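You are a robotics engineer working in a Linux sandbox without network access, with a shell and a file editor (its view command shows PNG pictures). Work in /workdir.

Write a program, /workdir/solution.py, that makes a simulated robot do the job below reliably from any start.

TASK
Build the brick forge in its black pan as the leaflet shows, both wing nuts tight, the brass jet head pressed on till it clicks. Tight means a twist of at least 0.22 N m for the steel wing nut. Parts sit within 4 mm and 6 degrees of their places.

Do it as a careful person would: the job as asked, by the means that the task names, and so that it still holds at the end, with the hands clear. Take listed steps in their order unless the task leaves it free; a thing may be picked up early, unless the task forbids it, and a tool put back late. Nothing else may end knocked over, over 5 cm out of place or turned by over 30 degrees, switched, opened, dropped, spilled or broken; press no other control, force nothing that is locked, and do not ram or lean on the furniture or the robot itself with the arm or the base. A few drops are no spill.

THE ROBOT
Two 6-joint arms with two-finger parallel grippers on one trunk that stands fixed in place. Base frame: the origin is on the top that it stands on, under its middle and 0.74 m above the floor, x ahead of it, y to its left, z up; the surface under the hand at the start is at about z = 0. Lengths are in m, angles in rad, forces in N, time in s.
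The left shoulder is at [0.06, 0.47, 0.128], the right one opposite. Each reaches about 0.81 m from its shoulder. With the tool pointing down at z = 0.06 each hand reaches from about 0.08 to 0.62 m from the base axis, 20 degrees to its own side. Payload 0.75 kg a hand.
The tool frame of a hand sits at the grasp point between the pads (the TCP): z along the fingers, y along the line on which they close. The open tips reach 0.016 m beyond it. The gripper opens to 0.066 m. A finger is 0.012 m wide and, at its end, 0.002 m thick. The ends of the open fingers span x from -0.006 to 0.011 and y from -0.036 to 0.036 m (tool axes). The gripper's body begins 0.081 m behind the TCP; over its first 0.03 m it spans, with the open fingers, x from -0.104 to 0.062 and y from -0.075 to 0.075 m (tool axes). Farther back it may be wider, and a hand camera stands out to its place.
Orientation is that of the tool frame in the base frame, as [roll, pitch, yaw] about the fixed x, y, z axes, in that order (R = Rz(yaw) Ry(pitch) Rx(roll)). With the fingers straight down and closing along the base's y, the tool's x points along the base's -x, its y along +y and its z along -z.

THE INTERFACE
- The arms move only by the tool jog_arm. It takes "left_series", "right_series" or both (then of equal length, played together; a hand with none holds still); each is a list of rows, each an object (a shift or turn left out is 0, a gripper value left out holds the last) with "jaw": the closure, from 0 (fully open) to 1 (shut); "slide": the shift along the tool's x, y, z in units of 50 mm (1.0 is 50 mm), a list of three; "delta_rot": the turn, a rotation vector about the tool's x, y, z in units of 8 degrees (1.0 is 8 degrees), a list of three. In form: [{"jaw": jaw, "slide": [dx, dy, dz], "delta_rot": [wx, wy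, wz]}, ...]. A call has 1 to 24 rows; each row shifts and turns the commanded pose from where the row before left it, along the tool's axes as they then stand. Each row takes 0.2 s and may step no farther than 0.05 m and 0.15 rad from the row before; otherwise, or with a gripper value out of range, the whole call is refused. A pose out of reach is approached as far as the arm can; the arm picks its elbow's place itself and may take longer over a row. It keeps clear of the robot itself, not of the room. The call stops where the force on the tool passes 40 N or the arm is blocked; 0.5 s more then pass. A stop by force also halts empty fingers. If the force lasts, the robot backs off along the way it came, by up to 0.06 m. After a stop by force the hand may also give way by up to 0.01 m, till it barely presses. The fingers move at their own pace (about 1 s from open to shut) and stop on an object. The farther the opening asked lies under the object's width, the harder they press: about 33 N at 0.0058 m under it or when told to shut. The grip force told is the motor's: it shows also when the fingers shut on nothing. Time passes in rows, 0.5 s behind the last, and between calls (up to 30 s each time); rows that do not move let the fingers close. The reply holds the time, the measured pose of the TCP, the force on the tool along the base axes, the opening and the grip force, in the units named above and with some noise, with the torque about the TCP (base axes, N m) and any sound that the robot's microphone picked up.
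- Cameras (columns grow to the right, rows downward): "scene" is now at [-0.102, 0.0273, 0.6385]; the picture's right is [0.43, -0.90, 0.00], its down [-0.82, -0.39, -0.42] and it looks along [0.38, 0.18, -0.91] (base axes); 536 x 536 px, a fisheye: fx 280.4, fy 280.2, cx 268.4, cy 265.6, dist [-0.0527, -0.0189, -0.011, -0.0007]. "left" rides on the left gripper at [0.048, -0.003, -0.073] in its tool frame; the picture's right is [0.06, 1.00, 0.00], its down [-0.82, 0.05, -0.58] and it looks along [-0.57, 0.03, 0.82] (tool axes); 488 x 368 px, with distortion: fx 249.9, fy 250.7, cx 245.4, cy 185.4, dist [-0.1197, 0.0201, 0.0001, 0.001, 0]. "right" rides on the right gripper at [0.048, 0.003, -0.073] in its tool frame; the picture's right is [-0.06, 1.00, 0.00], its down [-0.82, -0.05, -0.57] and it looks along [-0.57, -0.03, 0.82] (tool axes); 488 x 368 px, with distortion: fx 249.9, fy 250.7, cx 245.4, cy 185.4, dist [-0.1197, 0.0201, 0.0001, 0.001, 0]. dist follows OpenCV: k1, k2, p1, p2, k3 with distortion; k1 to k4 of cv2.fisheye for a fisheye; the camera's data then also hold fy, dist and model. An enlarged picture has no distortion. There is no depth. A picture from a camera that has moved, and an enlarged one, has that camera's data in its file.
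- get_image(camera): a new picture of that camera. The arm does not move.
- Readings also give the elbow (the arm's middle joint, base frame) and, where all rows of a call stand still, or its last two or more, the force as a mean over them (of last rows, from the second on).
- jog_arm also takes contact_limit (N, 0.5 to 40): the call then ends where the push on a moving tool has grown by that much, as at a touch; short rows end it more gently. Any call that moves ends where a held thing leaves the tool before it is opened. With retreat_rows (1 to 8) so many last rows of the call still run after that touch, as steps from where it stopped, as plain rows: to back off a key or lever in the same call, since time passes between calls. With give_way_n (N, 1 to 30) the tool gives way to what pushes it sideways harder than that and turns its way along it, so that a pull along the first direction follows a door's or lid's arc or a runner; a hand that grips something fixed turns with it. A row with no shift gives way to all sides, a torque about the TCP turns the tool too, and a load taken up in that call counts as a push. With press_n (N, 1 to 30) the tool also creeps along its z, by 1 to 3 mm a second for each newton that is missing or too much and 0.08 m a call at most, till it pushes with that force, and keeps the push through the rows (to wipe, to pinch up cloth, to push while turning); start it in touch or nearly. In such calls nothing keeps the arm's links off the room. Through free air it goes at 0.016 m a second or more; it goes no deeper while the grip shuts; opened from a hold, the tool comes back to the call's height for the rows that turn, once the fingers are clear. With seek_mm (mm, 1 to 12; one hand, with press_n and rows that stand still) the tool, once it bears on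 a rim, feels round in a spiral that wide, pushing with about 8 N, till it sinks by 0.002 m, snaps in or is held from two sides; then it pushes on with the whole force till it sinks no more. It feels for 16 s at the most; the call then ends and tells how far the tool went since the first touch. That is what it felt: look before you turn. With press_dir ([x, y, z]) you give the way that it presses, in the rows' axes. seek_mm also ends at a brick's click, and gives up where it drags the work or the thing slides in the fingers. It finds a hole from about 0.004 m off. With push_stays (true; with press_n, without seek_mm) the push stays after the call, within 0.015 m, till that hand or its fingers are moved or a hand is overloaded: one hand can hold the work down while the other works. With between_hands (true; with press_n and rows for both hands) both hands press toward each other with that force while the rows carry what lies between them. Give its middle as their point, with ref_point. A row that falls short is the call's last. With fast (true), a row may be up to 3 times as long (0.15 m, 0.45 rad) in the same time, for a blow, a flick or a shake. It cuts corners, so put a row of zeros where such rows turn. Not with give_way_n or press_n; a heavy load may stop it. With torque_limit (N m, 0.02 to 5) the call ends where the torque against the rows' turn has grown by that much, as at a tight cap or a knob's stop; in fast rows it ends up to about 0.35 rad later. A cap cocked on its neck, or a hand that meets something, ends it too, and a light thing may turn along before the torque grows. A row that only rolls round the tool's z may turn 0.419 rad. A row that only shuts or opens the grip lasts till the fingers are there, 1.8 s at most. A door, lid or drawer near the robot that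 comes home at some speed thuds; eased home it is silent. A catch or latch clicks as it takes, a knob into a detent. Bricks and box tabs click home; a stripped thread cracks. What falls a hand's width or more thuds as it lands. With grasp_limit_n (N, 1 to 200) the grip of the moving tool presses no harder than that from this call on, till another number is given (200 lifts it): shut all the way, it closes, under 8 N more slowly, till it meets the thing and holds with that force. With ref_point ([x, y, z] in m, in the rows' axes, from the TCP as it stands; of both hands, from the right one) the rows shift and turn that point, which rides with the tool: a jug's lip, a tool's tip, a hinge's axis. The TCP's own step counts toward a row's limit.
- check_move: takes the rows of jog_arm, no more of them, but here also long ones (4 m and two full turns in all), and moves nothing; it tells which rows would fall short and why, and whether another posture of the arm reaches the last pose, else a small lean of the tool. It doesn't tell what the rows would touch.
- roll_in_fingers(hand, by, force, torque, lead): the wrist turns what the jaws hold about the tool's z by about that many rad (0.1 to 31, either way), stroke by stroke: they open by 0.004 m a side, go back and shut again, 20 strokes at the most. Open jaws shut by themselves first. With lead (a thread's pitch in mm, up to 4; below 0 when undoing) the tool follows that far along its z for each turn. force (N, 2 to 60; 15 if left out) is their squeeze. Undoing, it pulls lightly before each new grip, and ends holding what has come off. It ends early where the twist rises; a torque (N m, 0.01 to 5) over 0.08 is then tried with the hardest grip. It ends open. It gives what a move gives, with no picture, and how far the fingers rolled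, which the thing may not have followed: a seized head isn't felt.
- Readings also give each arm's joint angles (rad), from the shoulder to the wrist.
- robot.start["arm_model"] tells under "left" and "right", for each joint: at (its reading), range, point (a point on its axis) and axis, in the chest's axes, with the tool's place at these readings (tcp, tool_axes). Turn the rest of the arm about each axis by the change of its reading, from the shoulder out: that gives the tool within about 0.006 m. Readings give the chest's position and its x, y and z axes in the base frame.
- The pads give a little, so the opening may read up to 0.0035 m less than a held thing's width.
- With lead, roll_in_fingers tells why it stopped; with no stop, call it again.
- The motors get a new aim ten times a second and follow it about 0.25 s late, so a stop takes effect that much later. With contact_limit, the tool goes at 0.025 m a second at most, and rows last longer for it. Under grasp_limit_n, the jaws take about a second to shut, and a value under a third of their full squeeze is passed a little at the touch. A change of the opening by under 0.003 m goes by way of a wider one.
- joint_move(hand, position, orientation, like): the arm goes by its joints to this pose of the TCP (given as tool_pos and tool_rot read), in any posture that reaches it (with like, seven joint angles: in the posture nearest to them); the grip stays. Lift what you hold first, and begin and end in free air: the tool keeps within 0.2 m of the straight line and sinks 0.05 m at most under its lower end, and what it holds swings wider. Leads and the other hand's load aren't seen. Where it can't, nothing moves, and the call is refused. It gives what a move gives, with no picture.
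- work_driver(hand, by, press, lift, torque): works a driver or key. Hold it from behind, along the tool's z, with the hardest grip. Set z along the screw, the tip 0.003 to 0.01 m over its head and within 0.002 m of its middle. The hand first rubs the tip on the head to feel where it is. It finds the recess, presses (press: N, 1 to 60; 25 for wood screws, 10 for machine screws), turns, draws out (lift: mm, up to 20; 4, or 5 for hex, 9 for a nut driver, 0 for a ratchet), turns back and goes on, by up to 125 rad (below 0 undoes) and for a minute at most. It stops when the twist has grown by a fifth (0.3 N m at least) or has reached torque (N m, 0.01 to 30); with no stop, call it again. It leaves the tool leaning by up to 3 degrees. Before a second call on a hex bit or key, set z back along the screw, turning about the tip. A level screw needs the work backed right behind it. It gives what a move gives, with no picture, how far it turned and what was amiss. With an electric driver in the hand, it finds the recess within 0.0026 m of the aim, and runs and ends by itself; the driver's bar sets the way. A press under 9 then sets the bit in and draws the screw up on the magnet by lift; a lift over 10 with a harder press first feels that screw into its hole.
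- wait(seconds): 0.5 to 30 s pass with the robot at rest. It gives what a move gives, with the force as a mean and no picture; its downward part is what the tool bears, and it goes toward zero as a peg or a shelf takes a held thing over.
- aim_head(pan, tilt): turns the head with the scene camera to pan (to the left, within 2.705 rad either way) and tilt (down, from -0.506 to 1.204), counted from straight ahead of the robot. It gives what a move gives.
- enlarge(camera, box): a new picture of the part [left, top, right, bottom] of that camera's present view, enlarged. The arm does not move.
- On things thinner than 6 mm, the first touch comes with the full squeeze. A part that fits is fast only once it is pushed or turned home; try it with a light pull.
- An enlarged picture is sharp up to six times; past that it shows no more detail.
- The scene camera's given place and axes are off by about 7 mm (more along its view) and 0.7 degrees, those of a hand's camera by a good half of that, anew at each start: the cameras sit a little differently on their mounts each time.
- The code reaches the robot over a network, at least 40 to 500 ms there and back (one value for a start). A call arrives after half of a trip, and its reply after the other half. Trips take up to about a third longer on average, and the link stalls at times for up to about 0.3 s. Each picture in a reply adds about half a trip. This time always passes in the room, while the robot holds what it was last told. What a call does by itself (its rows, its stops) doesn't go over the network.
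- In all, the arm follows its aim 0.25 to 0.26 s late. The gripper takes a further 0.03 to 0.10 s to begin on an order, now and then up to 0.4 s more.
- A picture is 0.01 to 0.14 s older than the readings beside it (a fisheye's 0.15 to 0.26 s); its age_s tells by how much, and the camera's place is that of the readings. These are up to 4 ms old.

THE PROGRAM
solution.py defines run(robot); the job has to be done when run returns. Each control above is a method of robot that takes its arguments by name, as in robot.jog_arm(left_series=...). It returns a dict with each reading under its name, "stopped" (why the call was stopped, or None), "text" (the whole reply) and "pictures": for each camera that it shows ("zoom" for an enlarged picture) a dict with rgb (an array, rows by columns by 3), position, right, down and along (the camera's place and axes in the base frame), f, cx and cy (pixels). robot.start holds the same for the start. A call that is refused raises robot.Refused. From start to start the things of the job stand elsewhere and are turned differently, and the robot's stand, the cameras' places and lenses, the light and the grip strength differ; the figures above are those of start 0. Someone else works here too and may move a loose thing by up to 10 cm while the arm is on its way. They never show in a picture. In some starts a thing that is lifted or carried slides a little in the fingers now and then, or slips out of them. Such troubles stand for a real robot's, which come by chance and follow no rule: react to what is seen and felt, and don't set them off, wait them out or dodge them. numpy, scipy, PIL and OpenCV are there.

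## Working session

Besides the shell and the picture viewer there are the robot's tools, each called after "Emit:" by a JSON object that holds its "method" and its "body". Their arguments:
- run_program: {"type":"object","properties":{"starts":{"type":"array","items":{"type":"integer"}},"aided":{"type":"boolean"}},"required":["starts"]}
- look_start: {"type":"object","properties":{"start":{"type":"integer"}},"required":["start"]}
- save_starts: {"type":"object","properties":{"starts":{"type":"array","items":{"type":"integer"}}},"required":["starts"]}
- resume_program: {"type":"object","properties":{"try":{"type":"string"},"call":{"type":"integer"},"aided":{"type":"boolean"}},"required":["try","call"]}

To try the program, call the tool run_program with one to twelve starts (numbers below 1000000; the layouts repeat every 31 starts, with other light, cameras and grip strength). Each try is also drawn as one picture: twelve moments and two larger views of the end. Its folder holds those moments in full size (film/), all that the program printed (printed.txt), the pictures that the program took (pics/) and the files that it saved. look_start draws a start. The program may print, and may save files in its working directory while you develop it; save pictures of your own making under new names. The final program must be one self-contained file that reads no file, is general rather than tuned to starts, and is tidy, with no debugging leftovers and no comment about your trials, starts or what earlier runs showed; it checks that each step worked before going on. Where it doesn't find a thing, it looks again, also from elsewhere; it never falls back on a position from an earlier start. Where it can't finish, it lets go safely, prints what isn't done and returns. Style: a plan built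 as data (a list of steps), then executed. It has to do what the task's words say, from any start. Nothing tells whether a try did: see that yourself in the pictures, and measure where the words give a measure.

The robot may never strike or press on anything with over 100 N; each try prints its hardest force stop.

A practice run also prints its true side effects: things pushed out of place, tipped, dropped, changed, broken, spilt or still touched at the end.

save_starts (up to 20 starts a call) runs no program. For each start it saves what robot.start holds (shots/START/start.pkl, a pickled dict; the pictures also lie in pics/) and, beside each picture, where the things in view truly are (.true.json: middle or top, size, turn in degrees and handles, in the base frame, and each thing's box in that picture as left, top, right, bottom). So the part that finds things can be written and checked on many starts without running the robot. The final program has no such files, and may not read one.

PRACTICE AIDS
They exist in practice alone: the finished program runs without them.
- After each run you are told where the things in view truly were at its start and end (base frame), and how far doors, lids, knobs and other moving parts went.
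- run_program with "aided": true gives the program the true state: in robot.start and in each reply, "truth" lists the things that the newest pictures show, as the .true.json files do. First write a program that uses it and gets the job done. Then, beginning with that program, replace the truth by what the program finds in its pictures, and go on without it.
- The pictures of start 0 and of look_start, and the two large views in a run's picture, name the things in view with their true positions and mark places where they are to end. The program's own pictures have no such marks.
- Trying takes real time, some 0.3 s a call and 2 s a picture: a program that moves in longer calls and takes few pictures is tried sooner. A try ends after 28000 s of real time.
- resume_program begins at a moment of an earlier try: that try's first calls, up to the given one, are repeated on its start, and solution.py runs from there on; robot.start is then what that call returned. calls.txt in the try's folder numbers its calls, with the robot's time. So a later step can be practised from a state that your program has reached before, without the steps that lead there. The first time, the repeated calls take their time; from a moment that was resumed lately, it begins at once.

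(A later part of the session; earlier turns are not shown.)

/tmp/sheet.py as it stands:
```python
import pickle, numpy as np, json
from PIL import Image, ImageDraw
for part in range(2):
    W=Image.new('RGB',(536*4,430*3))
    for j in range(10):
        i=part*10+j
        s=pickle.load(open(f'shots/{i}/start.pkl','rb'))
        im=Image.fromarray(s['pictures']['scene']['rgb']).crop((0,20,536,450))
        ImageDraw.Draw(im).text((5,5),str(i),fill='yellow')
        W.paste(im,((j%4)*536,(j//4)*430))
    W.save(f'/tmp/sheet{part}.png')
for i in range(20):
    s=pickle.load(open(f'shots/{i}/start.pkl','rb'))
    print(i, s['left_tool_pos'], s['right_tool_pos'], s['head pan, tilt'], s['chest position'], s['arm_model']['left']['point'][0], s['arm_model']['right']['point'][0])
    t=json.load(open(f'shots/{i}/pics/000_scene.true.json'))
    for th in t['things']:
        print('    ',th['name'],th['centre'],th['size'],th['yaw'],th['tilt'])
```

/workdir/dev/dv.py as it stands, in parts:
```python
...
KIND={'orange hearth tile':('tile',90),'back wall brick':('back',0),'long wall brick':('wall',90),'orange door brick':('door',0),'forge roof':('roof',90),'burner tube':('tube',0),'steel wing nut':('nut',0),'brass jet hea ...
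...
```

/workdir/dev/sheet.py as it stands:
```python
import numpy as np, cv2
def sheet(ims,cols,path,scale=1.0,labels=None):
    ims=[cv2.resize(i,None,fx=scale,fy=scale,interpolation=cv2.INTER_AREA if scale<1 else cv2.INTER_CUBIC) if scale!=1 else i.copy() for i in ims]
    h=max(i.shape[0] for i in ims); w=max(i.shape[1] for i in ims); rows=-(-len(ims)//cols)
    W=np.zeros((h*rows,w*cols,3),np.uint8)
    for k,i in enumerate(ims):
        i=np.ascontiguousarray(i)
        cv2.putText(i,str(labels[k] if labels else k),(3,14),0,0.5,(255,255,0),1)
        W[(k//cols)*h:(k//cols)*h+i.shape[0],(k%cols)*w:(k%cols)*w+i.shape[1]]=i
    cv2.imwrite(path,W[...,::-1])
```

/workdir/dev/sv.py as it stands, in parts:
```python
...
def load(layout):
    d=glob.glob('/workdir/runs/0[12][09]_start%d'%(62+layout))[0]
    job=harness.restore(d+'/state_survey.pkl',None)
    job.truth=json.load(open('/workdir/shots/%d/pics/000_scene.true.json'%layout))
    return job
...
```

```bash
cd /workdir; ls dev; cat dev/drops.py; cat dev/run_full.py; cat dev/harness.py | head -150; cat dev/ed.py
```

```text
__pycache__
ba0.py
ba0b.py
ba1.pkl
ba1.py
ba2.pkl
ba2.py
ba3.pkl
ba3.py
build.sh
cams.pkl
drops.py
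dv.py
e1.py
ed.py
g2.py
grid.py
harness.py
jl.py
kfit.py
kin0.py
lagfit.py
lagfit2.py
lagfit3.py
lastpics.py
lg.py
lim.py
lim2.py
log.txt
mass.py
mass2.py
p7_old.txt
p7_prev.txt
p7_prev2.txt
plot.py
pull.py
re1.py
right.py
rt.py
run_first5.py
run_full.py
sceneT.pkl
sheet.py
sol.py
survey_truth.pkl
sv.py
t1.py
t10.py
t11.py
t12.py
t13.py
t14.py
t2.py
t20.py
t21.py
t22.py
t23.py
t24.py
t25.py
t26.py
t27.py
t3.py
t30.py
t31.py
t32.py
t33.py
t34.py
t35.py
t4.py
t5.py
t6.py
t7.py
t8.py
t9.py
topple.py
vis0.py
vs.py
w0.pkl
"""practice only: lets parts fall on their way, to develop the recovery on"""
from harness import *
class D: rows=None; side=None; rng=None; had=set(); job=None; name=None
def dropping(chance,stop=None):
    run=full(stop=stop)
    pick=Job.pick; follow=Arm.follow; carry=sol.carry_out
    def pick3(s,t):
        if D.rng is None: D.rng=np.random.default_rng(int(abs(s.robot.start['right_tool_pos'][0]*7919+s.robot.start['left_tool_pos'][1]*104729)*1e3)+chance.get('seed',0))
        D.rows=None; r=pick(s,t); key=len(s.done)
        if t.touch and key not in D.had:
            D.had.add(key)
            if D.rng.random()<chance.get(PARTS[t.name],0): D.rows,D.side,D.job,D.name=int(D.rng.integers(0,55)),t.side,s,t.name
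        return r
    def follow3(a,qs,free=True,**k):
        if D.rows is None or a.side!=D.side or D.name not in D.job.world.holder or not free: return follow(a,qs,free,**k)
        if D.rows>=len(qs): D.rows-=len(qs); return follow(a,qs,free,**k)
        n,D.rows=D.rows,None; w=D.job.world
        rows=a.rows_to(qs[:n+3]+a.lag(qs[:n+3],0)+a.bias)
        for r in rows[n:]: r['jaw']=float(max(1-(D.job.widths[D.name]+.005)/OPEN,0))
        a.jog(rows); at=w.at(D.name)[:3,3].round(3).tolist(); a.jog([dict(jaw=1.)]); a.rest(1.5)
        a.command,a.way,a.bias,a.synced=a.q+a.lag(a.q,0),np.zeros(6),np.zeros(6),False
        tr=[(t['centre'],t['tilt']) for t in D.job.robot.get_image(camera='scene').get('truth',[]) if t['name'] in KIND and KIND[t['name']][0]==PARTS[D.name]]
        sol.print('DROP',D.name,'from',at,'to',tr)
        return 'dropped'
    def carry3(job,step):
        try: carry(job,step)
        except Trouble as e:
            if step.kind in (None,'tile','back','wall','roof'): raise
            sol.print('FAILED',e); job.done.append(None)
            try: job.recover()
            except Trouble: pass
    def carry4(job,step):
        if step.kind=='jet' and 'tube' not in job.placed or step.kind=='nut' and step.lead is None and not any(t and np.allclose(t.place[:2,3],step.place[:2,3]) for t in job.done):
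            job.done.append(None)
        else: carry3(job,step)
    Job.pick=pick3; Arm.follow=follow3; sol.carry_out=carry4
    return run
import sys; sys.path.insert(0,'/workdir/dev')
from harness import *
run=full()
"""wraps the robot for logging; saves overlays and job states"""
import sys; sys.path.insert(0,'/workdir/dev')
from dv import *
import builtins, traceback
class Log:
    f=None; n=0; t=0; recs=[]
def log(*a):
    if Log.f is None: Log.f=open('log.txt','w')
    builtins.print('[%d %.0f]'%(Log.n,Log.t),*a,file=Log.f,flush=True)
sol.print=log
class Wrap:
    def __init__(s,robot): s._r=robot; s.start=robot.start; s.Refused=robot.Refused; s.truth=robot.start.get('truth')
    def __getattr__(s,name):
        f=getattr(s._r,name)
        def g(**k):
            r=f(**k); Log.n+=1; Log.t=r.get('time_s',Log.t)
            if r.get('truth'): s.truth=r['truth']
            if r.get('stopped'): log('STOPPED',r['stopped'])
            Log.recs.append((Log.n,name,k,{a:b for a,b in r.items() if a!='pictures'}))
            for ln in r['text'].split('\n'):
                if any(w in ln.lower() for w in ('sound','heard','click','thud','crack','short')): log('TEXT',ln[:200])
            return r
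        return g
MM=np.r_[[1e3]*3,[1/DEG]*3]
def patch(save=True):
    study=Job.study
    def study2(s,view,names,*a,**k):
        w=s.world
        if save: snapshot(s,view,names)
        fits=study(s,view,names,*a,**k)
        log('look',view.camera,*['| %s %.2f/%d %s'%(n,f.share,f.count,(f.motion*MM).round(1).tolist() if f.share>.3 and np.abs(f.motion*MM).max()>1 else '') for n,f in fits.items()],vs_truth(s,names[-1]) if names[-1]!='pan' else '')
        if save: cv2.imwrite('v%04d.jpg'%Log.n,overlay(w,view,names,hands=False)[...,::-1])
        return fits
    Job.study=study2
    follow=Arm.follow; Log.moves=[]
    def follow2(s,qs,free=True,**k):
        q0=s.q.copy(); r=follow(s,qs,free,**k)
        Log.moves.append(dict(n=Log.n,side=s.side,q0=q0,aim=np.array(qs)[-1],q=s.q.copy(),cmd=s.command.copy(),way=s.way.copy(),load=s.load,free=free,stop=r,bias=s.bias.copy(),rows=len(qs)))
        e=untwist(inv(pose(p=forward(s.side,s.q)[-1][:3,3]))@forward(s.side,qs[-1])[-1]@inv(pose(forward(s.side,s.q)[-1][:3,:3])))*MM
        log('  mv',s.side,len(qs),'err',e.round(1).tolist(),'F',s.force.tolist(),'' if free else 'contact'); return r
    Arm.follow=follow2
def snapshot(job,view,names):
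    r=job.robot; attach(job,None); rgb=view.rgb; lens=job.lens; job.lens={k:v for k,v in lens.items() if k!='rgb'}
    view.rgb=cv2.imencode('.jpg',rgb,[cv2.IMWRITE_JPEG_QUALITY,98,cv2.IMWRITE_JPEG_SAMPLING_FACTOR,cv2.IMWRITE_JPEG_SAMPLING_FACTOR_444])[1]
    pickle.dump((job,view,names),open('s%04d.pkl'%Log.n,'wb')); view.rgb=rgb; attach(job,r)
def snap(run,n):
    job,view,names=pickle.load(open(min(glob.glob('/workdir/runs/%s*'%run),key=len)+'/s%04d.pkl'%n,'rb')); view.rgb=cv2.imdecode(view.rgb,1); view.T=job.world.at(view.camera); return job,view,names
def checkpoint(job,tag):
    r=job.robot; attach(job,None)
    pickle.dump((job,Log.n),open('state_%s.pkl'%tag,'wb')); attach(job,r); log('CHECKPOINT',tag)
def attach(job,r):
    job.robot=job.world.robot=r
    for a in job.arms.values(): a.robot=r; a.reply={k:v for k,v in a.reply.items() if k!='pictures'}
def restore(path,r):
    job,Log.n=pickle.load(open(path,'rb')); attach(job,r); return job
def guarded(f):
    def run(robot):
        t=time.process_time(); t0=time.strftime('%H:%M:%S')
        try: f(Wrap(robot))
        except Exception: log(traceback.format_exc()); builtins.print(traceback.format_exc()[-600:])
        pickle.dump((Log.recs,getattr(Log,'moves',None)),open('recs.pkl','wb')); builtins.print('cpu %.0f sim %.0f calls %d wall %s-%s'%(time.process_time()-t,Log.t,Log.n,t0,time.strftime('%H:%M:%S')))
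    return run
def aided_start(robot):
    job=Job(robot); w=job.world
    put_truth(w,robot.start['truth'])
    return job

def full(resume=None,stop=None):
    """the whole program with a log; resume=(run,tag) goes on from a checkpoint"""
    patch(); carry=sol.carry_out
    def carry2(job,step):
        if stop is not None and len(job.done)>=stop: raise SystemError('stop')
        log('STEP',step.title)
        try: carry(job,step)
        except Trouble as e:
            if 'tighten' not in step.title: raise
            sol.print('FAILED',e); job.done.append(None); job.recover()
        checkpoint(job,len(job.done))
        t=job.done[-1]
        if t: o=job.offset(t); log('OFFSET',t.name,(o[0]*1e3).round(1).tolist(),(o[1]/DEG).round(1).tolist(),job.turned)
    sol.carry_out=carry2
    pick=Job.pick
    def pick2(s,t):
        log('PICK',t.name,t.side,'cost %.1f lean %.0f open %.3f'%(t.cost,np.arcsin(t.tool[2,0])/DEG,t.opening),'at',s.world.at(t.name)[:3,3].round(3).tolist(),'%.0f'%(heading(s.world.at(t.name))/DEG)); return pick(s,t)
    Job.pick=pick2
    def pr(*a): log('PRINT',*a); builtins.print('[%d]'%Log.n,*a)
    sol.print=pr
    def go(robot):
        if not resume: return sol.run(robot)
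        job=restore(min(glob.glob('/workdir/runs/%s*'%resume[0]),key=len)+'/state_%s.pkl'%resume[1],robot)
        for a in job.arms.values(): a.read(robot.start)
        job.frames={s:(0,0,488,368) for s in job.arms}
        for step in sol.PLAN[len(job.done):]: sol.carry_out(job,step)
        for side in job.arms: job.park(side)
    return guarded(go)
def vs_truth(job,name):
    tr=getattr(job.robot,'truth',None)
    c=[t for t in tr or [] if t['name'] in KIND and KIND[t['name']][0]==PARTS[name]]
    if not c or name not in job.world.poses: return ''
    pts=apply(job.world.at(name),np.vstack([s.edges[0] for s in SHAPES[PARTS[name]]])); loc=np.vstack([s.edges[0] for s in SHAPES[PARTS[name]]])
    mid=apply(job.world.at(name),(loc.max(0)+loc.min(0))/2); t=min(c,key=lambda t:np.linalg.norm(mid-t['centre']))
    return ' TRUE d%s tilt %s/%.0f'%(((mid-t['centre'])*1e3).round().astype(int).tolist(),t['tilt'],tilt(job.world.at(name))/DEG)
_recs={}
def rundir(run): return min(glob.glob('/workdir/runs/%s*'%run),key=len)
def recs(run):
    if run not in _recs: _recs[run]=pickle.load(open(rundir(run)+'/recs.pkl','rb'))[0]
    return _recs[run]
def pic(run,n):
    """the View of the enlarge call n"""
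    es=[r for r in recs(run) if r[1]=='enlarge']; k=[r[0] for r in es].index(n)
    f=sorted(glob.glob(rundir(run)+'/pics/*_zoom.png'),key=lambda f:int(os.path.basename(f).split('_')[0]))[k]
    p=json.load(open(f[:-3]+'json')); p['rgb']=cv2.imread(f)[...,::-1].copy(); return View(es[k][2]['camera'],p)
p0,p1,p2,p3,p4,p5,p6,p7,p8=sorted(__import__('glob').glob('/workdir/src/p[0-8]*.py'))
def sub(f,a,b,n=1):
    s=open(f).read(); assert s.count(a)==n,(f,a[:80],s.count(a)); open(f,'w').write(s.replace(a,b))
def between(f,a,b,new):
    """replaces from the start of a up to (not including) b"""
    s=open(f).read(); assert s.count(a)==1,(f,a,s.count(a)); i=s.index(a); j=s.index(b,i+1) if b else len(s); open(f,'w').write(s[:i]+new+s[j:])
```

```bash
cd /workdir; ls runs | tr '\n' ' '; for d in runs/*_start2 runs/*_start64 runs/*_start95; do echo == $d; grep -E "PICK|PRINT|OFFSET" $d/log.txt 2>/dev/null | head -8 | cut -c1-160; done
```

```text
002_start0 003_start0 004_start0 005_start0 006_start0 007_start32 007_start33 007_start34 007_start35 007_start37 007_start39 008_start0 009_start0 010_start0 011_start0 012_start0 013_start0 014_start0 015_start0 016_start0 017_start0 018_start0 019_start62 019_start63 019_start64 019_start65 019_start66 019_start67 019_start68 019_start69 019_start70 019_start71 020_start72 020_start73 020_start74 020_start75 020_start76 020_start77 020_start78 020_start79 020_start80 020_start81 021_start0 022_start0 023_start0 024_start1 024_start13 024_start2 024_start3 025_start2 026_start1 026_start10 026_start11 026_start12 026_start13 026_start14 026_start15 026_start3 026_start4 026_start5 026_start8 026_start9 027_start1 027_start10 027_start11 027_start12 027_start13 027_start14 027_start15 027_start3 027_start4 027_start5 027_start8 027_start9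 028_start9 029_start0 029_start16 029_start6 029_start7 030_start37 030_start48 031_start7 032_start100 032_start102 032_start105 032_start106 032_start107 032_start109 032_start110 032_start111 032_start112 032_start93 032_start95 032_start99 == runs/024_start2
[33 92] PICK tile left cost 2.1 lean -0 open 0.066 at [0.369, 0.147, -0.0] 157
[47 119] PRINT lay the hearth tile: the left arm was stopped in row 8 (left hand): the force on the tool passed its limit at 40 N (the readings are from after t
[51 125] PRINT lay the hearth tile: the left arm was stopped in row 3 (left hand): the force on the tool passed its limit at 42 N (the readings are from after t
[55 132] PRINT lay the hearth tile: the left arm was stopped in row 4 (left hand): the force on the tool passed its limit at 40 N (the readings are from after t
[59 138] PRINT lay the hearth tile: the left arm was stopped in row 4 (left hand): the held thing left the tool; the commanded pose is now the measured one
[73 151] PICK tile left cost 2.4 lean -0 open 0.066 at [0.37, 0.148, -0.0] 157
[86 188] PRINT lay the hearth tile: the left arm was stopped in row 8 (left hand): the force on the tool passed its limit at 40 N (the readings are from after t
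[90 194] PRINT lay the hearth tile: the left arm was stopped in row 3 (left hand): the force on the tool passed its limit at 42 N (the readings are from after t
== runs/025_start2
== runs/019_start64
== runs/032_start95
[33 85] PICK tile left cost 2.6 lean -0 open 0.066 at [0.375, 0.155, -0.0] 157
[54 126] PRINT lay the hearth tile: the left arm was stopped in row 10 (left hand): the held thing left the tool; the commanded pose is now the measured one
[72 140] PICK tile left cost 2.7 lean -0 open 0.066 at [0.375, 0.156, -0.0] 156
[91 186] PRINT lay the hearth tile: the left arm was stopped in row 11 (left hand): the held thing left the tool; the commanded pose is now the measured one
[109 199] PICK tile left cost 3.5 lean -0 open 0.060 at [0.375, 0.157, -0.0] 156
[132 243] PRINT lay the hearth tile: the tile does not sit in the hand as it did
[155 273] PICK tile left cost 4.0 lean -0 open 0.060 at [0.374, 0.158, -0.0] 155
[173 314] PRINT lay the hearth tile: the tile does not sit in the hand as it did
```

```bash
cd /workdir; ls shots | sort -n | tr '\n' ' '; python3 - <<'E'
import json,glob
for s in (2,):
    f=sorted(glob.glob(f'/workdir/shots/{s}/pics/*scene*.true.json'))
    print(f)
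    for t in json.load(open(f[0])) if f else []: print(t)
E
```

```text
0 1 2 3 4 5 6 7 8 9 10 11 12 13 14 15 16 17 18 19 ['/workdir/shots/2/pics/000_scene.true.json']
time_s
things
```

```bash
cd /workdir; python3 - <<'E'
import json,glob
for t in json.load(open('/workdir/shots/2/pics/000_scene.true.json'))['things']: print({k:v for k,v in t.items() if k!='box'})
E
sed -n 1,200p runs/032_start95/log.txt | sed -n '/PICK/,$p' | head -60 | cut -c1-220; cat runs/025_start2/printed.txt | head -30
```

```text
{'name': 'orange hearth tile', 'centre': [0.37, 0.148, 0.012], 'size': [0.052, 0.15, 0.025], 'yaw': -113.0, 'tilt': 1, 'foot_top_z': [-0.001, 0.025]}
{'name': 'back wall brick', 'centre': [0.575, 0.227, 0.043], 'size': [0.126, 0.032, 0.085], 'yaw': -175.0, 'tilt': 0, 'foot_top_z': [0.0, 0.085]}
{'name': 'long wall brick', 'centre': [0.376, 0.262, 0.043], 'size': [0.032, 0.15, 0.085], 'yaw': 109.0, 'tilt': 0, 'foot_top_z': [0.0, 0.085]}
{'name': 'long wall brick', 'centre': [0.376, 0.36, 0.043], 'size': [0.032, 0.15, 0.085], 'yaw': -98.0, 'tilt': 0, 'foot_top_z': [0.0, 0.085]}
{'name': 'orange door brick', 'centre': [0.063, -0.194, 0.028], 'size': [0.07, 0.032, 0.055], 'yaw': 149.0, 'tilt': 0, 'foot_top_z': [0.0, 0.055]}
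{'name': 'forge roof', 'centre': [0.383, -0.214, 0.031], 'size': [0.206, 0.183, 0.061], 'yaw': 68.0, 'tilt': 0, 'foot_top_z': [0.0, 0.061]}
{'name': 'burner tube', 'centre': [0.145, -0.318, 0.058], 'size': [0.029, 0.029, 0.115], 'yaw': 54.0, 'tilt': 0, 'foot_top_z': [0.0, 0.115]}
{'name': 'steel wing nut', 'centre': [0.202, 0.22, 0.013], 'size': [0.047, 0.019, 0.025], 'yaw': 166.0, 'tilt': 0, 'foot_top_z': [0.0, 0.025]}
{'name': 'steel wing nut', 'centre': [0.614, 0.289, 0.013], 'size': [0.047, 0.019, 0.025], 'yaw': 19.0, 'tilt': 0, 'foot_top_z': [0.0, 0.025]}
{'name': 'brass jet head', 'centre': [0.396, -0.421, 0.027], 'size': [0.03, 0.03, 0.054], 'yaw': -173.0, 'tilt': 0, 'foot_top_z': [0.0, 0.054]}
{'name': 'leaflet', 'centre': [0.631, -0.279, 0.133], 'size': [0.42, 0.193, 0.265], 'yaw': -89.0, 'tilt': 0, 'foot_top_z': [0.0, 0.265]}
[33 85] PICK tile left cost 2.6 lean -0 open 0.066 at [0.375, 0.155, -0.0] 157
[35 99]   mv left 6 err [-0.9, 1.0, -0.9, 0.1, 0.0, -0.5] F [2.1, -1.4, -1.2] 
[36 101]   mv left 6 err [0.3, -1.4, -1.2, 0.0, 0.1, 0.5] F [-0.1, -1.0, 1.5] 
[38 101] look left | pan 0.56/125 [-1.2, 0.3, 1.9, -0.1, 0.1, 0.1] 
[38 101] look scene | pan 0.81/146  
[38 101] look left | tile 0.56/155   TRUE d[5, 7, 0] tilt 1/0
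[38 101] look scene | tile 0.94/97   TRUE d[5, 7, 0] tilt 1/0
[38 101] look scene | tile 0.93/112   TRUE d[5, 6, 0] tilt 1/0
[38 101] look left | tile 0.75/155   TRUE d[5, 7, 0] tilt 1/0
[40 105]   mv left 3 err [-0.5, 0.2, -0.2, 0.0, -0.2, 0.0] F [0.2, -0.2, 2.1] 
[41 105] look left | tile 0.87/153   TRUE d[5, 7, 0] tilt 1/0
[42 107]   mv left 4 err [0.3, 1.3, 0.1, 0.1, 0.1, -0.0] F [0.2, 0.1, 4.9] 
[43 108]   mv left 1 err [0.7, 0.6, 0.7, -0.0, -0.1, 0.1] F [-0.8, 0.1, 0.3] 
[44 109]   mv left 1 err [-0.5, -0.3, 0.8, -0.1, -0.1, -0.1] F [-3.1, 3.7, 0.1] 
[45 109] look left | tile 0.62/140 [0.8, -0.3, 1.5, 0.0, -0.0, 0.3]  TRUE d[5, 7, 0] tilt 1/0
[48 116]   mv left 10 err [-11.4, 15.1, -3.1, 2.4, 2.8, 0.0] F [24.5, -27.5, -12.2] contact
[50 116] look left | pan 0.60/75  
[50 116] look scene | pan 0.80/135  
[50 116] look left | tile 0.57/148 [-6.5, -0.4, -3.0, -0.6, -3.4, 0.1]  TRUE d[4, 8, 1] tilt 1/1
[50 116] look scene | tile 0.93/60 [-1.3, 0.1, -0.4, -1.0, -0.1, 0.0]  TRUE d[5, 7, 0] tilt 1/0
[50 116] look scene | tile 0.91/107 [-8.3, -0.2, -3.1, -1.8, -2.7, -0.4]  TRUE d[5, 6, 1] tilt 1/1
[50 116] look left | tile 0.56/148   TRUE d[5, 7, 0] tilt 1/1
[51 121]   mv left 12 err [-5.4, 14.5, -6.4, 2.3, 2.1, 0.1] F [15.3, -21.1, -5.0] contact
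[53 121] look left | pan 0.62/88  
[53 121] look scene | pan 0.78/168  
[53 121] look left | tile 0.26/189   TRUE d[-13, 14, 8] tilt 1/3
[53 121] look scene | tile 0.94/81 [-18.3, -0.0, -8.1, -1.0, -3.2, 0.2]  TRUE d[4, 7, 1] tilt 1/0
[53 121] look scene | tile 0.94/81 [-18.3, -0.0, -8.1, -1.0, -3.2, 0.2]  TRUE d[4, 7, 1] tilt 1/0
[53 121] look left | tile 0.75/171 [-1.5, 0.2, -1.3, -0.2, 0.3, -0.2]  TRUE d[5, 6, -1] tilt 1/0
[54 126] STOPPED stopped in row 10 (left hand): the held thing left the tool; the commanded pose is now the measured one
[54 126]   mv left 14 err [-25.0, 2.4, -7.5, 0.2, 1.4, -1.3] F [0.7, 2.1, 0.1] contact
[54 126] PRINT lay the hearth tile: the left arm was stopped in row 10 (left hand): the held thing left the tool; the commanded pose is now the measured one
[57 131]   mv left 6 err [7.2, 11.1, 5.1, 0.8, -0.5, 0.6] F [0.5, -0.8, -3.6] 
[60 135]   mv left 5 err [1.9, 0.2, 1.5, -0.5, -0.3, -0.2] F [1.1, -1.3, -1.6] 
[61 139]   mv left 14 err [3.8, 3.0, 3.8, 0.2, -0.2, -0.0] F [1.4, -0.1, -2.5] 
[62 140]   mv left 1 err [0.4, 1.1, -1.5, -0.1, 0.5, 0.1] F [-2.4, -0.7, -2.9] 
[72 140] PICK tile left cost 2.7 lean -0 open 0.066 at [0.375, 0.156, -0.0] 156
[74 160]   mv left 14 err [-0.4, 1.0, 2.6, -0.1, -0.1, 0.2] F [-3.9, 3.2, -2.2] 
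[75 162]   mv left 5 err [-1.5, 0.4, -2.5, 0.3, 0.2, -0.1] F [-0.5, -0.4, 1.3] 
[77 162] look left | pan 0.55/118 [0.0, -0.7, 1.2, -0.1, 0.1, 0.1] 
[77 162] look scene | pan 0.83/149  
[77 162] look left | tile 0.68/155   TRUE d[5, 7, 0] tilt 1/0
[77 162] look scene | tile 0.96/101   TRUE d[5, 7, 0] tilt 1/0
[77 162] look scene | tile 0.94/112   TRUE d[5, 6, 0] tilt 1/0
[77 162] look left | tile 0.77/156   TRUE d[5, 7, 0] tilt 1/0
[79 166]   mv left 3 err [-0.0, -1.4, -0.9, -0.1, -0.2, -0.1] F [0.8, 0.3, 1.3] 
[80 166] look left | tile 0.86/154   TRUE d[5, 7, 0] tilt 1/0
[81 168]   mv left 4 err [-0.5, -0.6, -0.0, 0.0, -0.1, 0.0] F [0.2, 0.5, 0.9] 
[82 168] look left | tile 0.56/142   TRUE d[5, 7, 0] tilt 1/0
[85 175]   mv left 10 err [-11.1, 14.7, -3.4, 2.7, 2.8, 0.1] F [23.1, -26.9, -11.4] contact
[87 175] look left | pan 0.64/70  
[87 175] look scene | pan 0.80/147  
[87 175] look left | tile 0.61/150 [-6.8, -0.4, -3.5, -0.7, -3.4, 0.3]  TRUE d[3, 8, 1] tilt 1/1
[87 175] look scene | tile 0.94/75 [-1.4, -0.0, -0.4, -1.3, -0.2, -0.0]  TRUE d[5, 7, 1] tilt 1/1
[87 175] look scene | tile 0.94/86 [-8.4, 0.1, -2.9, -1.9, -2.8, -0.2]  TRUE d[5, 6, 2] tilt 1/1
[87 175] look left | tile 0.52/149 [0.5, -0.8, -1.1, -0.1, -0.8, 0.4]  TRUE d[5, 7, 0] tilt 1/1
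[88 180]   mv left 12 err [-7.5, 15.2, -5.6, 2.5, 2.1, 0.3] F [16.9, -21.6, -6.3] contact
[90 180] look left | pan 0.57/83  
[90 180] look scene | pan 0.76/173  
[90 180] look left | tile 0.24/175   TRUE d[-12, 13, 7] tilt 1/3
cpu 4 sim 147 calls 70 wall 23:43:14-23:44:20
```

Emit:
{"method": "save_starts", "body": {"starts": [20,21,22,23,24,25,26,27,28,29,30]}}

```text
shots/20: start.pkl, pics/000_scene.true.json, pics/000_right.true.json, pics/000_left.true.json
shots/21: start.pkl, pics/000_scene.true.json, pics/000_right.true.json, pics/000_left.true.json
shots/22: start.pkl, pics/000_scene.true.json, pics/000_right.true.json, pics/000_left.true.json
shots/23: start.pkl, pics/000_scene.true.json, pics/000_right.true.json, pics/000_left.true.json
shots/24: start.pkl, pics/000_scene.true.json, pics/000_right.true.json, pics/000_left.true.json
shots/25: start.pkl, pics/000_scene.true.json, pics/000_right.true.json, pics/000_left.true.json
shots/26: start.pkl, pics/000_scene.true.json, pics/000_right.true.json, pics/000_left.true.json
shots/27: start.pkl, pics/000_scene.true.json, pics/000_right.true.json, pics/000_left.true.json
shots/28: start.pkl, pics/000_scene.true.json, pics/000_right.true.json, pics/000_left.true.json
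shots/29: start.pkl, pics/000_scene.true.json, pics/000_right.true.json, pics/000_left.true.json
shots/30: start.pkl, pics/000_scene.true.json, pics/000_right.true.json, pics/000_left.true.json
```

```bash
cd /workdir; cat dev/pull.py; cat runs/025_start2/log.txt | cut -c1-200 | tail -50; ls runs/025_start2 runs/025_start2/film
```

```text
from dv import *
import sys
for d in sorted(glob.glob('/workdir/runs/0[23]*')):
    try: recs,moves=pickle.load(open(d+'/recs.pkl','rb'))
    except Exception: continue
    for i,(n,name,k,r) in enumerate(recs):
        if name!='jog_arm': continue
        side='left' if 'left_series' in k else 'right'; rows=k[side+'_series']
        if sum(x.get('delta_rot',[0,0,0])[2] for x in rows)*8*DEG>4.5 and r[side+'_opening']<.022 and i+5<len(recs):
            print(d[-11:],n,side[0],' '.join('z%.1f F%.1f|'%(x[3][side+'_tool_pos'][2]*1e3,x[3][side+'_contact_force'][2]) for x in recs[i-2:i+5] if side+'_tool_pos' in x[3]),'T',r[side+'_torque'][2],'caught' if 'jaw' in str(recs[i+4][2]) else 'NO')
[46 114] jam [0.42 0.1  0.02] dir [-0.71  0.71  0.  ] dist [-0.02  0.02  0.  ]
[47 116]   mv left 3 err [-8.2, -4.7, 0.1, 0.1, 1.0, 6.3] F [10.9, -3.2, -0.7] contact
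[47 116] k 0 adv 0.0 head 157.6 F [10.9 -3.2 -0.7] T [-0.25  0.27 -1.09] open 0.0516 None
[48 117]   mv left 3 err [2.7, 10.7, -0.7, 0.9, 0.4, -6.2] F [9.0, -16.9, -2.4] contact
[48 117] k 1 adv 0.5 head 156.1 F [  9.  -16.9  -2.4] T [ 0.58 -0.22  0.99] open 0.0517 None
[49 119]   mv left 3 err [-10.0, -2.0, -0.9, 0.6, 1.7, 6.1] F [13.8, -7.6, -3.0] contact
[49 119] k 2 adv 0.8 head 157.7 F [13.8 -7.6 -3. ] T [-0.26  0.03 -0.98] open 0.0516 None
[50 121]   mv left 3 err [0.5, 13.4, -1.9, 1.3, 0.6, -5.9] F [9.7, -19.0, -4.1] contact
[50 121] k 3 adv 2.0 head 155.8 F [  9.7 -19.   -4.1] T [ 0.47 -0.49  1.01] open 0.0517 None
[51 121] look left | pan 0.70/86  | tile 0.66/140 [-3.1, -0.8, -2.4, -1.6, -1.5, 1.4]
[52 121] look scene | pan 0.73/249 [-0.6, -0.2, 1.1, -0.0, 0.1, 0.0] | tile 0.96/51 
[52 121] tile [ 0.63  0.28 -0.29]
[53 124]   mv left 3 err [-10.8, -1.4, -1.8, 0.8, 1.7, 6.2] F [14.3, -8.0, -6.7] contact
[53 124] k 4 adv -0.2 head 158.9 F [14.3 -8.  -6.7] T [-0.18 -0.19 -1.04] open 0.0517 None
[54 126]   mv left 3 err [0.7, 13.2, -2.4, 1.3, 0.7, -5.8] F [11.5, -20.3, -5.0] contact
[54 126] k 5 adv 1.5 head 156.9 F [ 11.5 -20.3  -5. ] T [ 0.43 -0.3   1.01] open 0.0517 None
[55 128]   mv left 3 err [-10.4, -0.8, -2.6, 0.8, 1.8, 6.2] F [13.7, -7.4, -6.8] contact
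[55 128] k 6 adv 1.8 head 158.9 F [13.7 -7.4 -6.8] T [-0.22 -0.16 -1.  ] open 0.0517 None
[56 130]   mv left 3 err [1.5, 13.6, -3.2, 1.5, 0.9, -5.6] F [12.4, -20.8, -4.6] contact
[56 130] k 7 adv 3.3 head 156.7 F [ 12.4 -20.8  -4.6] T [ 0.64 -0.2   0.94] open 0.052 None
[57 130] look left | pan 0.63/89  | tile 0.64/145 [-3.8, -0.2, -1.8, -0.7, -0.5, -0.0]
[58 130] look scene | pan 0.71/231  | tile 0.97/65 
[58 130] tile [ 0.16  0.38 -0.43]
[59 133]   mv left 4 err [-7.8, -3.1, -3.6, 0.7, 1.4, 6.9] F [3.4, 2.3, 1.9] contact
[59 133] k 8 adv 0.2 head 158.2 F [3.4 2.3 1.9] T [-0.52 -0.11 -1.15] open 0.0516 None
[60 135]   mv left 3 err [2.9, 11.7, -3.5, 1.0, 0.2, -5.7] F [5.3, -13.7, 5.8] contact
[60 135] k 9 adv 1.6 head 156.7 F [  5.3 -13.7   5.8] T [ 0.67 -0.23  0.96] open 0.0516 None
[61 137]   mv left 3 err [-8.2, -2.6, -3.4, 0.5, 1.4, 6.8] F [6.1, 0.2, 5.2] contact
[61 137] k 10 adv 1.0 head 158.2 F [6.1 0.2 5.2] T [-0.64  0.   -1.12] open 0.0515 None
[62 138]   mv left 3 err [3.6, 11.5, -3.7, 1.1, 0.6, -5.5] F [7.6, -14.3, -2.1] contact
[62 138] k 11 adv 1.8 head 156.5 F [  7.6 -14.3  -2.1] T [ 0.48 -0.32  0.96] open 0.0516 None
[63 138] look left | pan 0.63/94  | tile 0.63/144 [-2.2, 0.1, -0.2, -0.3, 0.5, -0.2]
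[64 138] look scene | pan 0.77/233  | tile 0.96/65 
[64 138] tile [ 0.2   0.56 -0.26]
[65 142]   mv left 4 err [-7.7, -3.6, -2.9, 0.4, 1.5, 7.3] F [1.9, 4.1, 4.0] contact
[65 142] k 12 adv 0.3 head 157.4 F [1.9 4.1 4. ] T [-0.52 -0.02 -1.18] open 0.0515 None
[66 144]   mv left 3 err [3.8, 10.0, -2.8, 0.7, 0.3, -5.6] F [4.6, -11.8, 3.4] contact
[66 144] k 13 adv 0.5 head 156.3 F [  4.6 -11.8   3.4] T [ 0.71 -0.24  0.92] open 0.0515 None
[67 146]   mv left 3 err [-7.6, -3.7, -2.8, 0.5, 1.2, 7.2] F [1.1, 4.3, 3.2] contact
[67 146] k 14 adv 0.1 head 157.5 F [1.1 4.3 3.2] T [-0.58  0.   -1.17] open 0.0516 None
[68 147]   mv left 3 err [3.8, 10.4, -2.8, 0.8, 0.1, -5.6] F [3.5, -11.1, 5.7] contact
[68 147] k 15 adv 0.6 head 156.3 F [  3.5 -11.1   5.7] T [ 0.55 -0.05  1.  ] open 0.0515 None
[69 147] look left | pan 0.64/94  | tile 0.64/147 
[70 147] look scene | pan 0.78/235  | tile 0.94/66 
[70 147] tile [ 0.33  0.65 -0.52]
runs/025_start2:
calls.txt
film
film.png
log.txt
pics
printed.txt
recs.pkl
s0051.pkl
s0052.pkl
s0057.pkl
s0058.pkl
s0063.pkl
s0064.pkl
s0069.pkl
s0070.pkl
solution.py
v0051.jpg
v0052.jpg
v0057.jpg
v0058.jpg
v0063.jpg
v0064.jpg
v0069.jpg
v0070.jpg

runs/025_start2/film:
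00_0s.png
01_11s.png
02_50s.png
03_61s.png
04_67s.png
05_84s.png
06_89s.png
07_104s.png
08_110s.png
09_125s.png
10_133s.png
11_149s.png
```

```bash
cd /workdir; cat dev/dv.py; cat dev/t14.py; cat dev/t34.py dev/t35.py
```

```text
"""development helpers"""
import pickle,time,json,glob,os
import numpy as np, cv2
from sheet import sheet
import sol
from sol import *
np.set_printoptions(precision=2,suppress=True,linewidth=200)
KIND={'orange hearth tile':('tile',90),'back wall brick':('back',0),'long wall brick':('wall',90),'orange door brick':('door',0),'forge roof':('roof',90),'burner tube':('tube',0),'steel wing nut':('nut',0),'brass jet head':('jet',0),'leaflet':('leaflet',90)}
def truth_poses(truth):
    out=[]
    for t in truth:
        k,a=KIND[t['name']]; out.append((k,planar(*t['centre'][:2],(t['yaw']+a)*DEG,t['foot_top_z'][0]),t))
    return out
def put_truth(w,truth,cov=None):
    for k,T,t in truth_poses(truth):
        n=next(n for n in PARTS if PARTS[n]==k and n not in w.poses); w.put(n,T,spread(np.array([3,3,.2]),np.array([.1,.1,2])) if cov is None else cov)
def overlay(w,v,names=None,sc=2,hands=True,gamma=.75):
    im=cv2.resize((255*(v.rgb/255.)**gamma).astype(np.uint8),None,fx=sc,fy=sc,interpolation=cv2.INTER_CUBIC)
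    def dots(px,c):
        for u in px:
            x,y=np.round((u+.5)*sc-.5).astype(int); im[y:y+1+(sc>1),x:x+1+(sc>1)]=c
    for n in names or w.poses:
        dots(v.edges(w.at(n),SHAPES[PARTS[n]],w.scene(v.camera,[n]),400).pixels,(0,255,255))
    if hands:
        g=np.mgrid[0:v.size[1]:2,0:v.size[0]:2][::-1].reshape(2,-1).T
        d,o,c=v.cast(g.astype(float),[x for s in w.arms for x in w.arm_solids(s,v.camera)])
        o=o.reshape(len(range(0,v.size[1],2)),-1); e=np.zeros(o.shape,bool); e[1:]|=o[1:]!=o[:-1]; e[:,1:]|=o[:,1:]!=o[:,:-1]
        dots(np.maximum(g[e.ravel()]-.5,0),(255,0,255))
    return im
class Replay:
    def __init__(s,start): s.start=start
    def enlarge(s,**k): return s.next
    def check_move(s,**k): return dict(text='')
from dv import *
import sys
G=pickle.load(open('/workdir/dev/survey_truth.pkl','rb'))
def mk(l):
    job=Job(Replay(pickle.load(open('/workdir/shots/%d/start.pkl'%l,'rb')))); w=job.world
    for n,T in G[l]['poses'].items(): w.put({'jet':'jet head'}.get(n,n),T,NUDGED)
    if 'leaflet' not in w.poses: w.put('leaflet',planar(.62,-.35,0),NUDGED)
    job.placed=['pan']; return job
def dry(job):
    w=job.world; out=[]
    def desc(t):
        gs=[gravity(t.side,backward(t.side,T@t.tool),KINDS[PARTS[t.name]].mass)[1] for T in (job.drawn_out(t.name,w.at(t.name)),w.at(t.base)@t.place)]
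        return '%s%.0f(%.1f%s%s)'%(t.side[0].upper(),-np.arcsin(t.tool[2,0])/DEG,t.cost,'n' if t.opening<t.grip.width+.009 else '',' g%.1f/%.1f'%tuple(gs) if max(gs)>10.3 else '')
    def pick(t):
        d=job.drawn_out(t.name,w.at(t.name))[:2,3]-w.at(t.name)[:2,3]
        out.append(desc(t)+(' out%s'%(d*1e3).round() if d.any() else '')); return t
    def set_down(t):
        out.append('[%s]>%s>'%(t.name,(w.at(t.base)@t.place)[:2,3])); w.put(t.name,w.at(t.base)@t.spot,NUDGED)
    job.pick=pick; job.set_down=set_down
    make_room(job,None)
    for step in PLAN:
        if step.lead is None: continue
        out.append(' | '+step.kind+' ')
        try: n=job.fetch(step._replace(place=DOOR_LEANING) if step.kind=='door' else step).name
        except Trouble: out.append('NONE'); n=[n for n in job.loose() if PARTS[n]==step.kind][0]
        w.put(n,w.at(step.base)@step.place,NUDGED); job.placed.append(n)
    return ''.join(out)
if __name__=='__main__':
  for l in map(int,sys.argv[1:]):
    t0=time.time(); s=dry(mk(l)); print(l,'%.0fs'%(time.time()-t0),s,flush=True)
from harness import *
def last(run):
    n=int(sorted(glob.glob(rundir(run)+'/s0*.pkl'))[-1][-8:-4]); return snap(run,n)[0]
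if __name__=='__main__':
  for run in ('032_start99','032_start110','032_start93','032_start106'):
    job=last(run); w=job.world; print(run,w.at('pan')[:3,3]*1e3,tilt(w.at('pan'))/DEG,{n:round(w.at(n)[2,3]*1e3,1) for n in w.poses})
from harness import *
def why(job,name):
    w=job.world; T=w.at(name); obs=job.obstacles([name]); P=inv(w.at('pan'))@T
    print(name,'in pan',(apply(P,SHAPES[PARTS[name]][0].middle)*1e3).round(),'tilt %.0f head %.0f'%(tilt(P)/DEG,heading(P)/DEG),'att',attitude(PARTS[name],T))
    for st in job.table_steps(name,T):
        tools=job.grasps(st)[0]
        if not len(tools): print('no tools'); continue
        Ts=T@tools; op=KINDS[st.kind].grips[st.grip].width+.008
        f=clearance(Ts,finger_points(op),obs,.01)*1e3; p=(clearance(Ts,PALM_SKIN,obs,.016)-.006)*1e3; ok=over_table(Ts,op)
        for side in job.arms:
            r=within_reach(side,Ts)&ok
            print('  grip',st.grip,side,'reach',r.sum(),'of',len(r),'best gap',np.minimum(f,p)[r].max(initial=-99).round(1),'cost',job.taking(st,name,T,obs)[side][0].min().round(1))
if __name__=='__main__':
  for run,n,name in (('100',1050,'door'),('105',838,'door'),('112',631,'tube'),('105',475,'first nut'),('112',499,'second nut')):
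    run='032_start'+run; ns=[int(f[-8:-4]) for f in sorted(glob.glob(rundir(run)+'/s0*.pkl')+glob.glob(rundir(run)+'/s1*.pkl'))]
    job=snap(run,min(ns,key=lambda k:abs(k-n)))[0]; print(run); why(job,name) if name in job.world.poses else print('missing')
```

```bash
cd /workdir/dev; export OMP_NUM_THREADS=1 OPENBLAS_NUM_THREADS=1; python3 - <<'E'
from dv import *
G=pickle.load(open('survey_truth.pkl','rb')); print(G.keys(), G[2].keys(), G[2]['poses']['pan'][:3,3])
for l in range(31):
    th={}
    for c in ('scene','left','right'):
        for t in json.load(open(f'/workdir/shots/{l}/pics/000_{c}.true.json'))['things']: th[(t['name'],tuple(t['centre']))]=t
    print(l,len(th),' '.join('%s(%.2f,%.2f,%d%s)'%(KIND[t['name']][0],*t['centre'][:2],t['yaw'],' TILT%s z%s'%(t['tilt'],t['foot_top_z'][0]) if t['tilt'] or t['foot_top_z'][0]!=0 else '') for t in th.values() if l>=20 or t['tilt'] or t['foot_top_z'][0]!=0))
E
cat sv.py | head -40
```

```text
dict_keys([0, 1, 2, 3, 4, 5, 6, 7, 8, 9, 10, 11, 12, 13, 14, 15, 16, 17, 18, 19]) dict_keys(['poses', 'cam']) [ 0.39 -0.    0.  ]
0 11 
1 11 
2 11 tile(0.37,0.15,-113 TILT1 z-0.001)
3 11 
4 11 tube(0.23,-0.36,114 TILT0 z0.006)
5 10 
6 11 jet(0.20,-0.26,-22 TILT13 z-0.001)
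7 11 
8 11 tube(0.23,-0.33,-174 TILT0 z0.006)
9 10 
10 11 
11 11 
12 11 
13 11 
14 11 tube(0.23,-0.41,-81 TILT0 z0.006)
15 11 
16 11 
17 11 
18 11 
19 11 
20 11 tile(0.42,0.33,173) back(0.61,0.06,-124) wall(0.56,0.24,156) wall(0.26,0.22,158) door(0.14,-0.34,4) roof(0.39,-0.29,93) tube(0.20,-0.18,-75) nut(0.31,0.39,178) nut(0.21,0.01,-86) jet(0.34,-0.13,-15) leaflet(0.61,-0.25,-88)
21 10 tile(0.10,0.11,-67) back(0.41,0.32,-57) wall(0.27,0.33,-61) wall(0.58,0.25,-153) door(0.14,-0.15,-33) roof(0.35,-0.14,-13) tube(0.03,-0.15,24) nut(0.10,0.20,155) nut(0.07,0.29,111) jet(0.42,-0.40,-32)
22 11 tile(0.36,0.18,91) back(0.61,0.15,-138) wall(0.21,0.10,-18) wall(0.31,0.33,8) door(0.17,-0.12,-40) roof(0.38,-0.26,178) tube(0.11,-0.19,-58 TILT90 z-0.006) nut(0.60,0.38,-1) nut(0.10,-0.03,12) jet(0.34,-0.44,114) leaflet(0.60,-0.24,-88)
23 11 tile(0.43,0.49,-86) back(0.59,0.06,-67) wall(0.37,0.17,-67) wall(0.26,0.28,-102) door(0.21,-0.03,76) roof(0.36,-0.20,-173) tube(0.13,-0.23,124) nut(0.06,0.19,44) nut(0.18,0.04,-177) jet(0.13,-0.33,40) leaflet(0.61,-0.28,-89)
24 10 tile(0.15,0.09,-153) back(0.43,0.20,-18) wall(0.29,0.31,-107) wall(0.51,0.40,30) door(0.22,-0.05,-130) roof(0.36,-0.32,-87) tube(0.09,-0.35,-78) nut(0.33,0.12,146) nut(0.21,0.24,-166) jet(0.18,-0.26,-131 TILT90 z-0.005)
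25 11 tile(0.36,0.20,35) back(0.53,0.04,-70) wall(0.54,0.21,157) wall(0.35,0.45,-79) door(0.11,-0.26,1) roof(0.38,-0.24,79) tube(0.41,-0.46,124) nut(0.18,0.08,102) nut(0.12,0.25,131) jet(0.26,-0.50,57) leaflet(0.62,-0.29,-90)
26 11 tile(0.15,0.09,-92) back(0.34,0.17,-74) wall(0.44,0.23,13) wall(0.07,0.25,8) door(0.30,-0.57,132) roof(0.39,-0.30,-78) tube(0.20,-0.14,27) nut(0.50,0.02,58) nut(0.25,0.29,49) jet(0.22,-0.42,-87 TILT0 z0.006) leaflet(0.63,-0.36,-90)
27 11 tile(0.34,0.24,-90) back(0.63,0.15,-16) wall(0.15,0.04,0) wall(0.38,0.37,74) door(0.22,0.03,-86) roof(0.39,-0.22,91) tube(0.34,-0.34,55 TILT90 z-0.006) nut(0.09,0.27,29) nut(0.21,0.24,-50) jet(0.34,-0.41,26) leaflet(0.60,-0.18,-89)
28 11 tile(0.34,0.21,44) back(0.62,0.14,-152) wall(0.36,0.32,-93) wall(0.17,0.37,-76) door(0.14,0.00,-158) roof(0.34,-0.23,46) tube(0.13,-0.31,-176) nut(0.51,0.34,-17) nut(0.18,0.16,-117) jet(0.10,-0.33,-3 TILT90 z-0.006) leaflet(0.60,-0.23,-88)
29 10 tile(0.60,0.34,-122) back(0.46,0.20,134) wall(0.04,0.27,57) wall(0.25,0.33,-119) door(0.13,-0.02,32) roof(0.37,-0.32,93) tube(0.31,-0.17,95) nut(0.16,0.09,135) nut(0.17,0.16,-134) jet(0.22,-0.15,-114)
30 11 tile(0.39,0.42,99) back(0.52,0.06,-105) wall(0.48,0.28,-13) wall(0.23,0.31,-146) door(0.16,-0.09,-173) roof(0.39,-0.30,109) tube(0.35,-0.19,120 TILT90 z-0.006) nut(0.15,0.20,-168) nut(0.36,0.15,-164) jet(0.37,-0.12,-56) leaflet(0.63,-0.26,-89)
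from dv import *
import harness
def load(layout):
    d=glob.glob('/workdir/runs/0[12][09]_start%d'%(62+layout))[0]
    job=harness.restore(d+'/state_survey.pkl',None)
    job.truth=json.load(open('/workdir/shots/%d/pics/000_scene.true.json'%layout))
    return job
if __name__=='__main__':
    import sys
    ims=[]
    for l in map(int,sys.argv[1:]):
        ims+= [v.rgb for v in load(l).views]
    sheet(ims,3,'/tmp/a.png',1 if len(sys.argv)==2 else .6)
```

```bash
cd /workdir/dev; export OMP_NUM_THREADS=1 OPENBLAS_NUM_THREADS=1; cat sheet.py; python3 - <<'E'
from dv import *
ims=[cv2.imread(f'/workdir/shots/{l}/pics/000_scene.png')[...,::-1] for l in (21,22,24,27,28,30)]
sheet(ims,3,'/tmp/a.png',1)
for l in (22,24,27,28,30):
    for t in json.load(open(f'/workdir/shots/{l}/pics/000_scene.true.json'))['things']+json.load(open(f'/workdir/shots/{l}/pics/000_right.true.json'))['things']:
        if t['tilt']: print(l,t); break
E
```

```text
import numpy as np, cv2
def sheet(ims,cols,path,scale=1.0,labels=None):
    ims=[cv2.resize(i,None,fx=scale,fy=scale,interpolation=cv2.INTER_AREA if scale<1 else cv2.INTER_CUBIC) if scale!=1 else i.copy() for i in ims]
    h=max(i.shape[0] for i in ims); w=max(i.shape[1] for i in ims); rows=-(-len(ims)//cols)
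    W=np.zeros((h*rows,w*cols,3),np.uint8)
    for k,i in enumerate(ims):
        i=np.ascontiguousarray(i)
        cv2.putText(i,str(labels[k] if labels else k),(3,14),0,0.5,(255,255,0),1)
        W[(k//cols)*h:(k//cols)*h+i.shape[0],(k%cols)*w:(k%cols)*w+i.shape[1]]=i
    cv2.imwrite(path,W[...,::-1])
22 {'name': 'burner tube', 'centre': [0.11, -0.193, 0.015], 'size': [0.029, 0.029, 0.115], 'yaw': -58.0, 'tilt': 90, 'foot_top_z': [-0.006, 0.035], 'box': [306, 300, 348, 338]}
24 {'name': 'brass jet head', 'centre': [0.182, -0.258, 0.015], 'size': [0.03, 0.03, 0.054], 'yaw': -131.0, 'tilt': 90, 'foot_top_z': [-0.005, 0.035], 'box': [338, 225, 353, 246]}
27 {'name': 'burner tube', 'centre': [0.338, -0.338, 0.015], 'size': [0.029, 0.029, 0.115], 'yaw': 55.0, 'tilt': 90, 'foot_top_z': [-0.006, 0.035], 'box': [412, 354, 437, 386]}
28 {'name': 'brass jet head', 'centre': [0.099, -0.328, 0.015], 'size': [0.03, 0.03, 0.054], 'yaw': -3.0, 'tilt': 90, 'foot_top_z': [-0.006, 0.036], 'box': [392, 375, 415, 391]}
30 {'name': 'burner tube', 'centre': [0.346, -0.193, 0.015], 'size': [0.029, 0.029, 0.115], 'yaw': 120.0, 'tilt': 90, 'foot_top_z': [-0.006, 0.035], 'box': [251, 221, 289, 248]}
```

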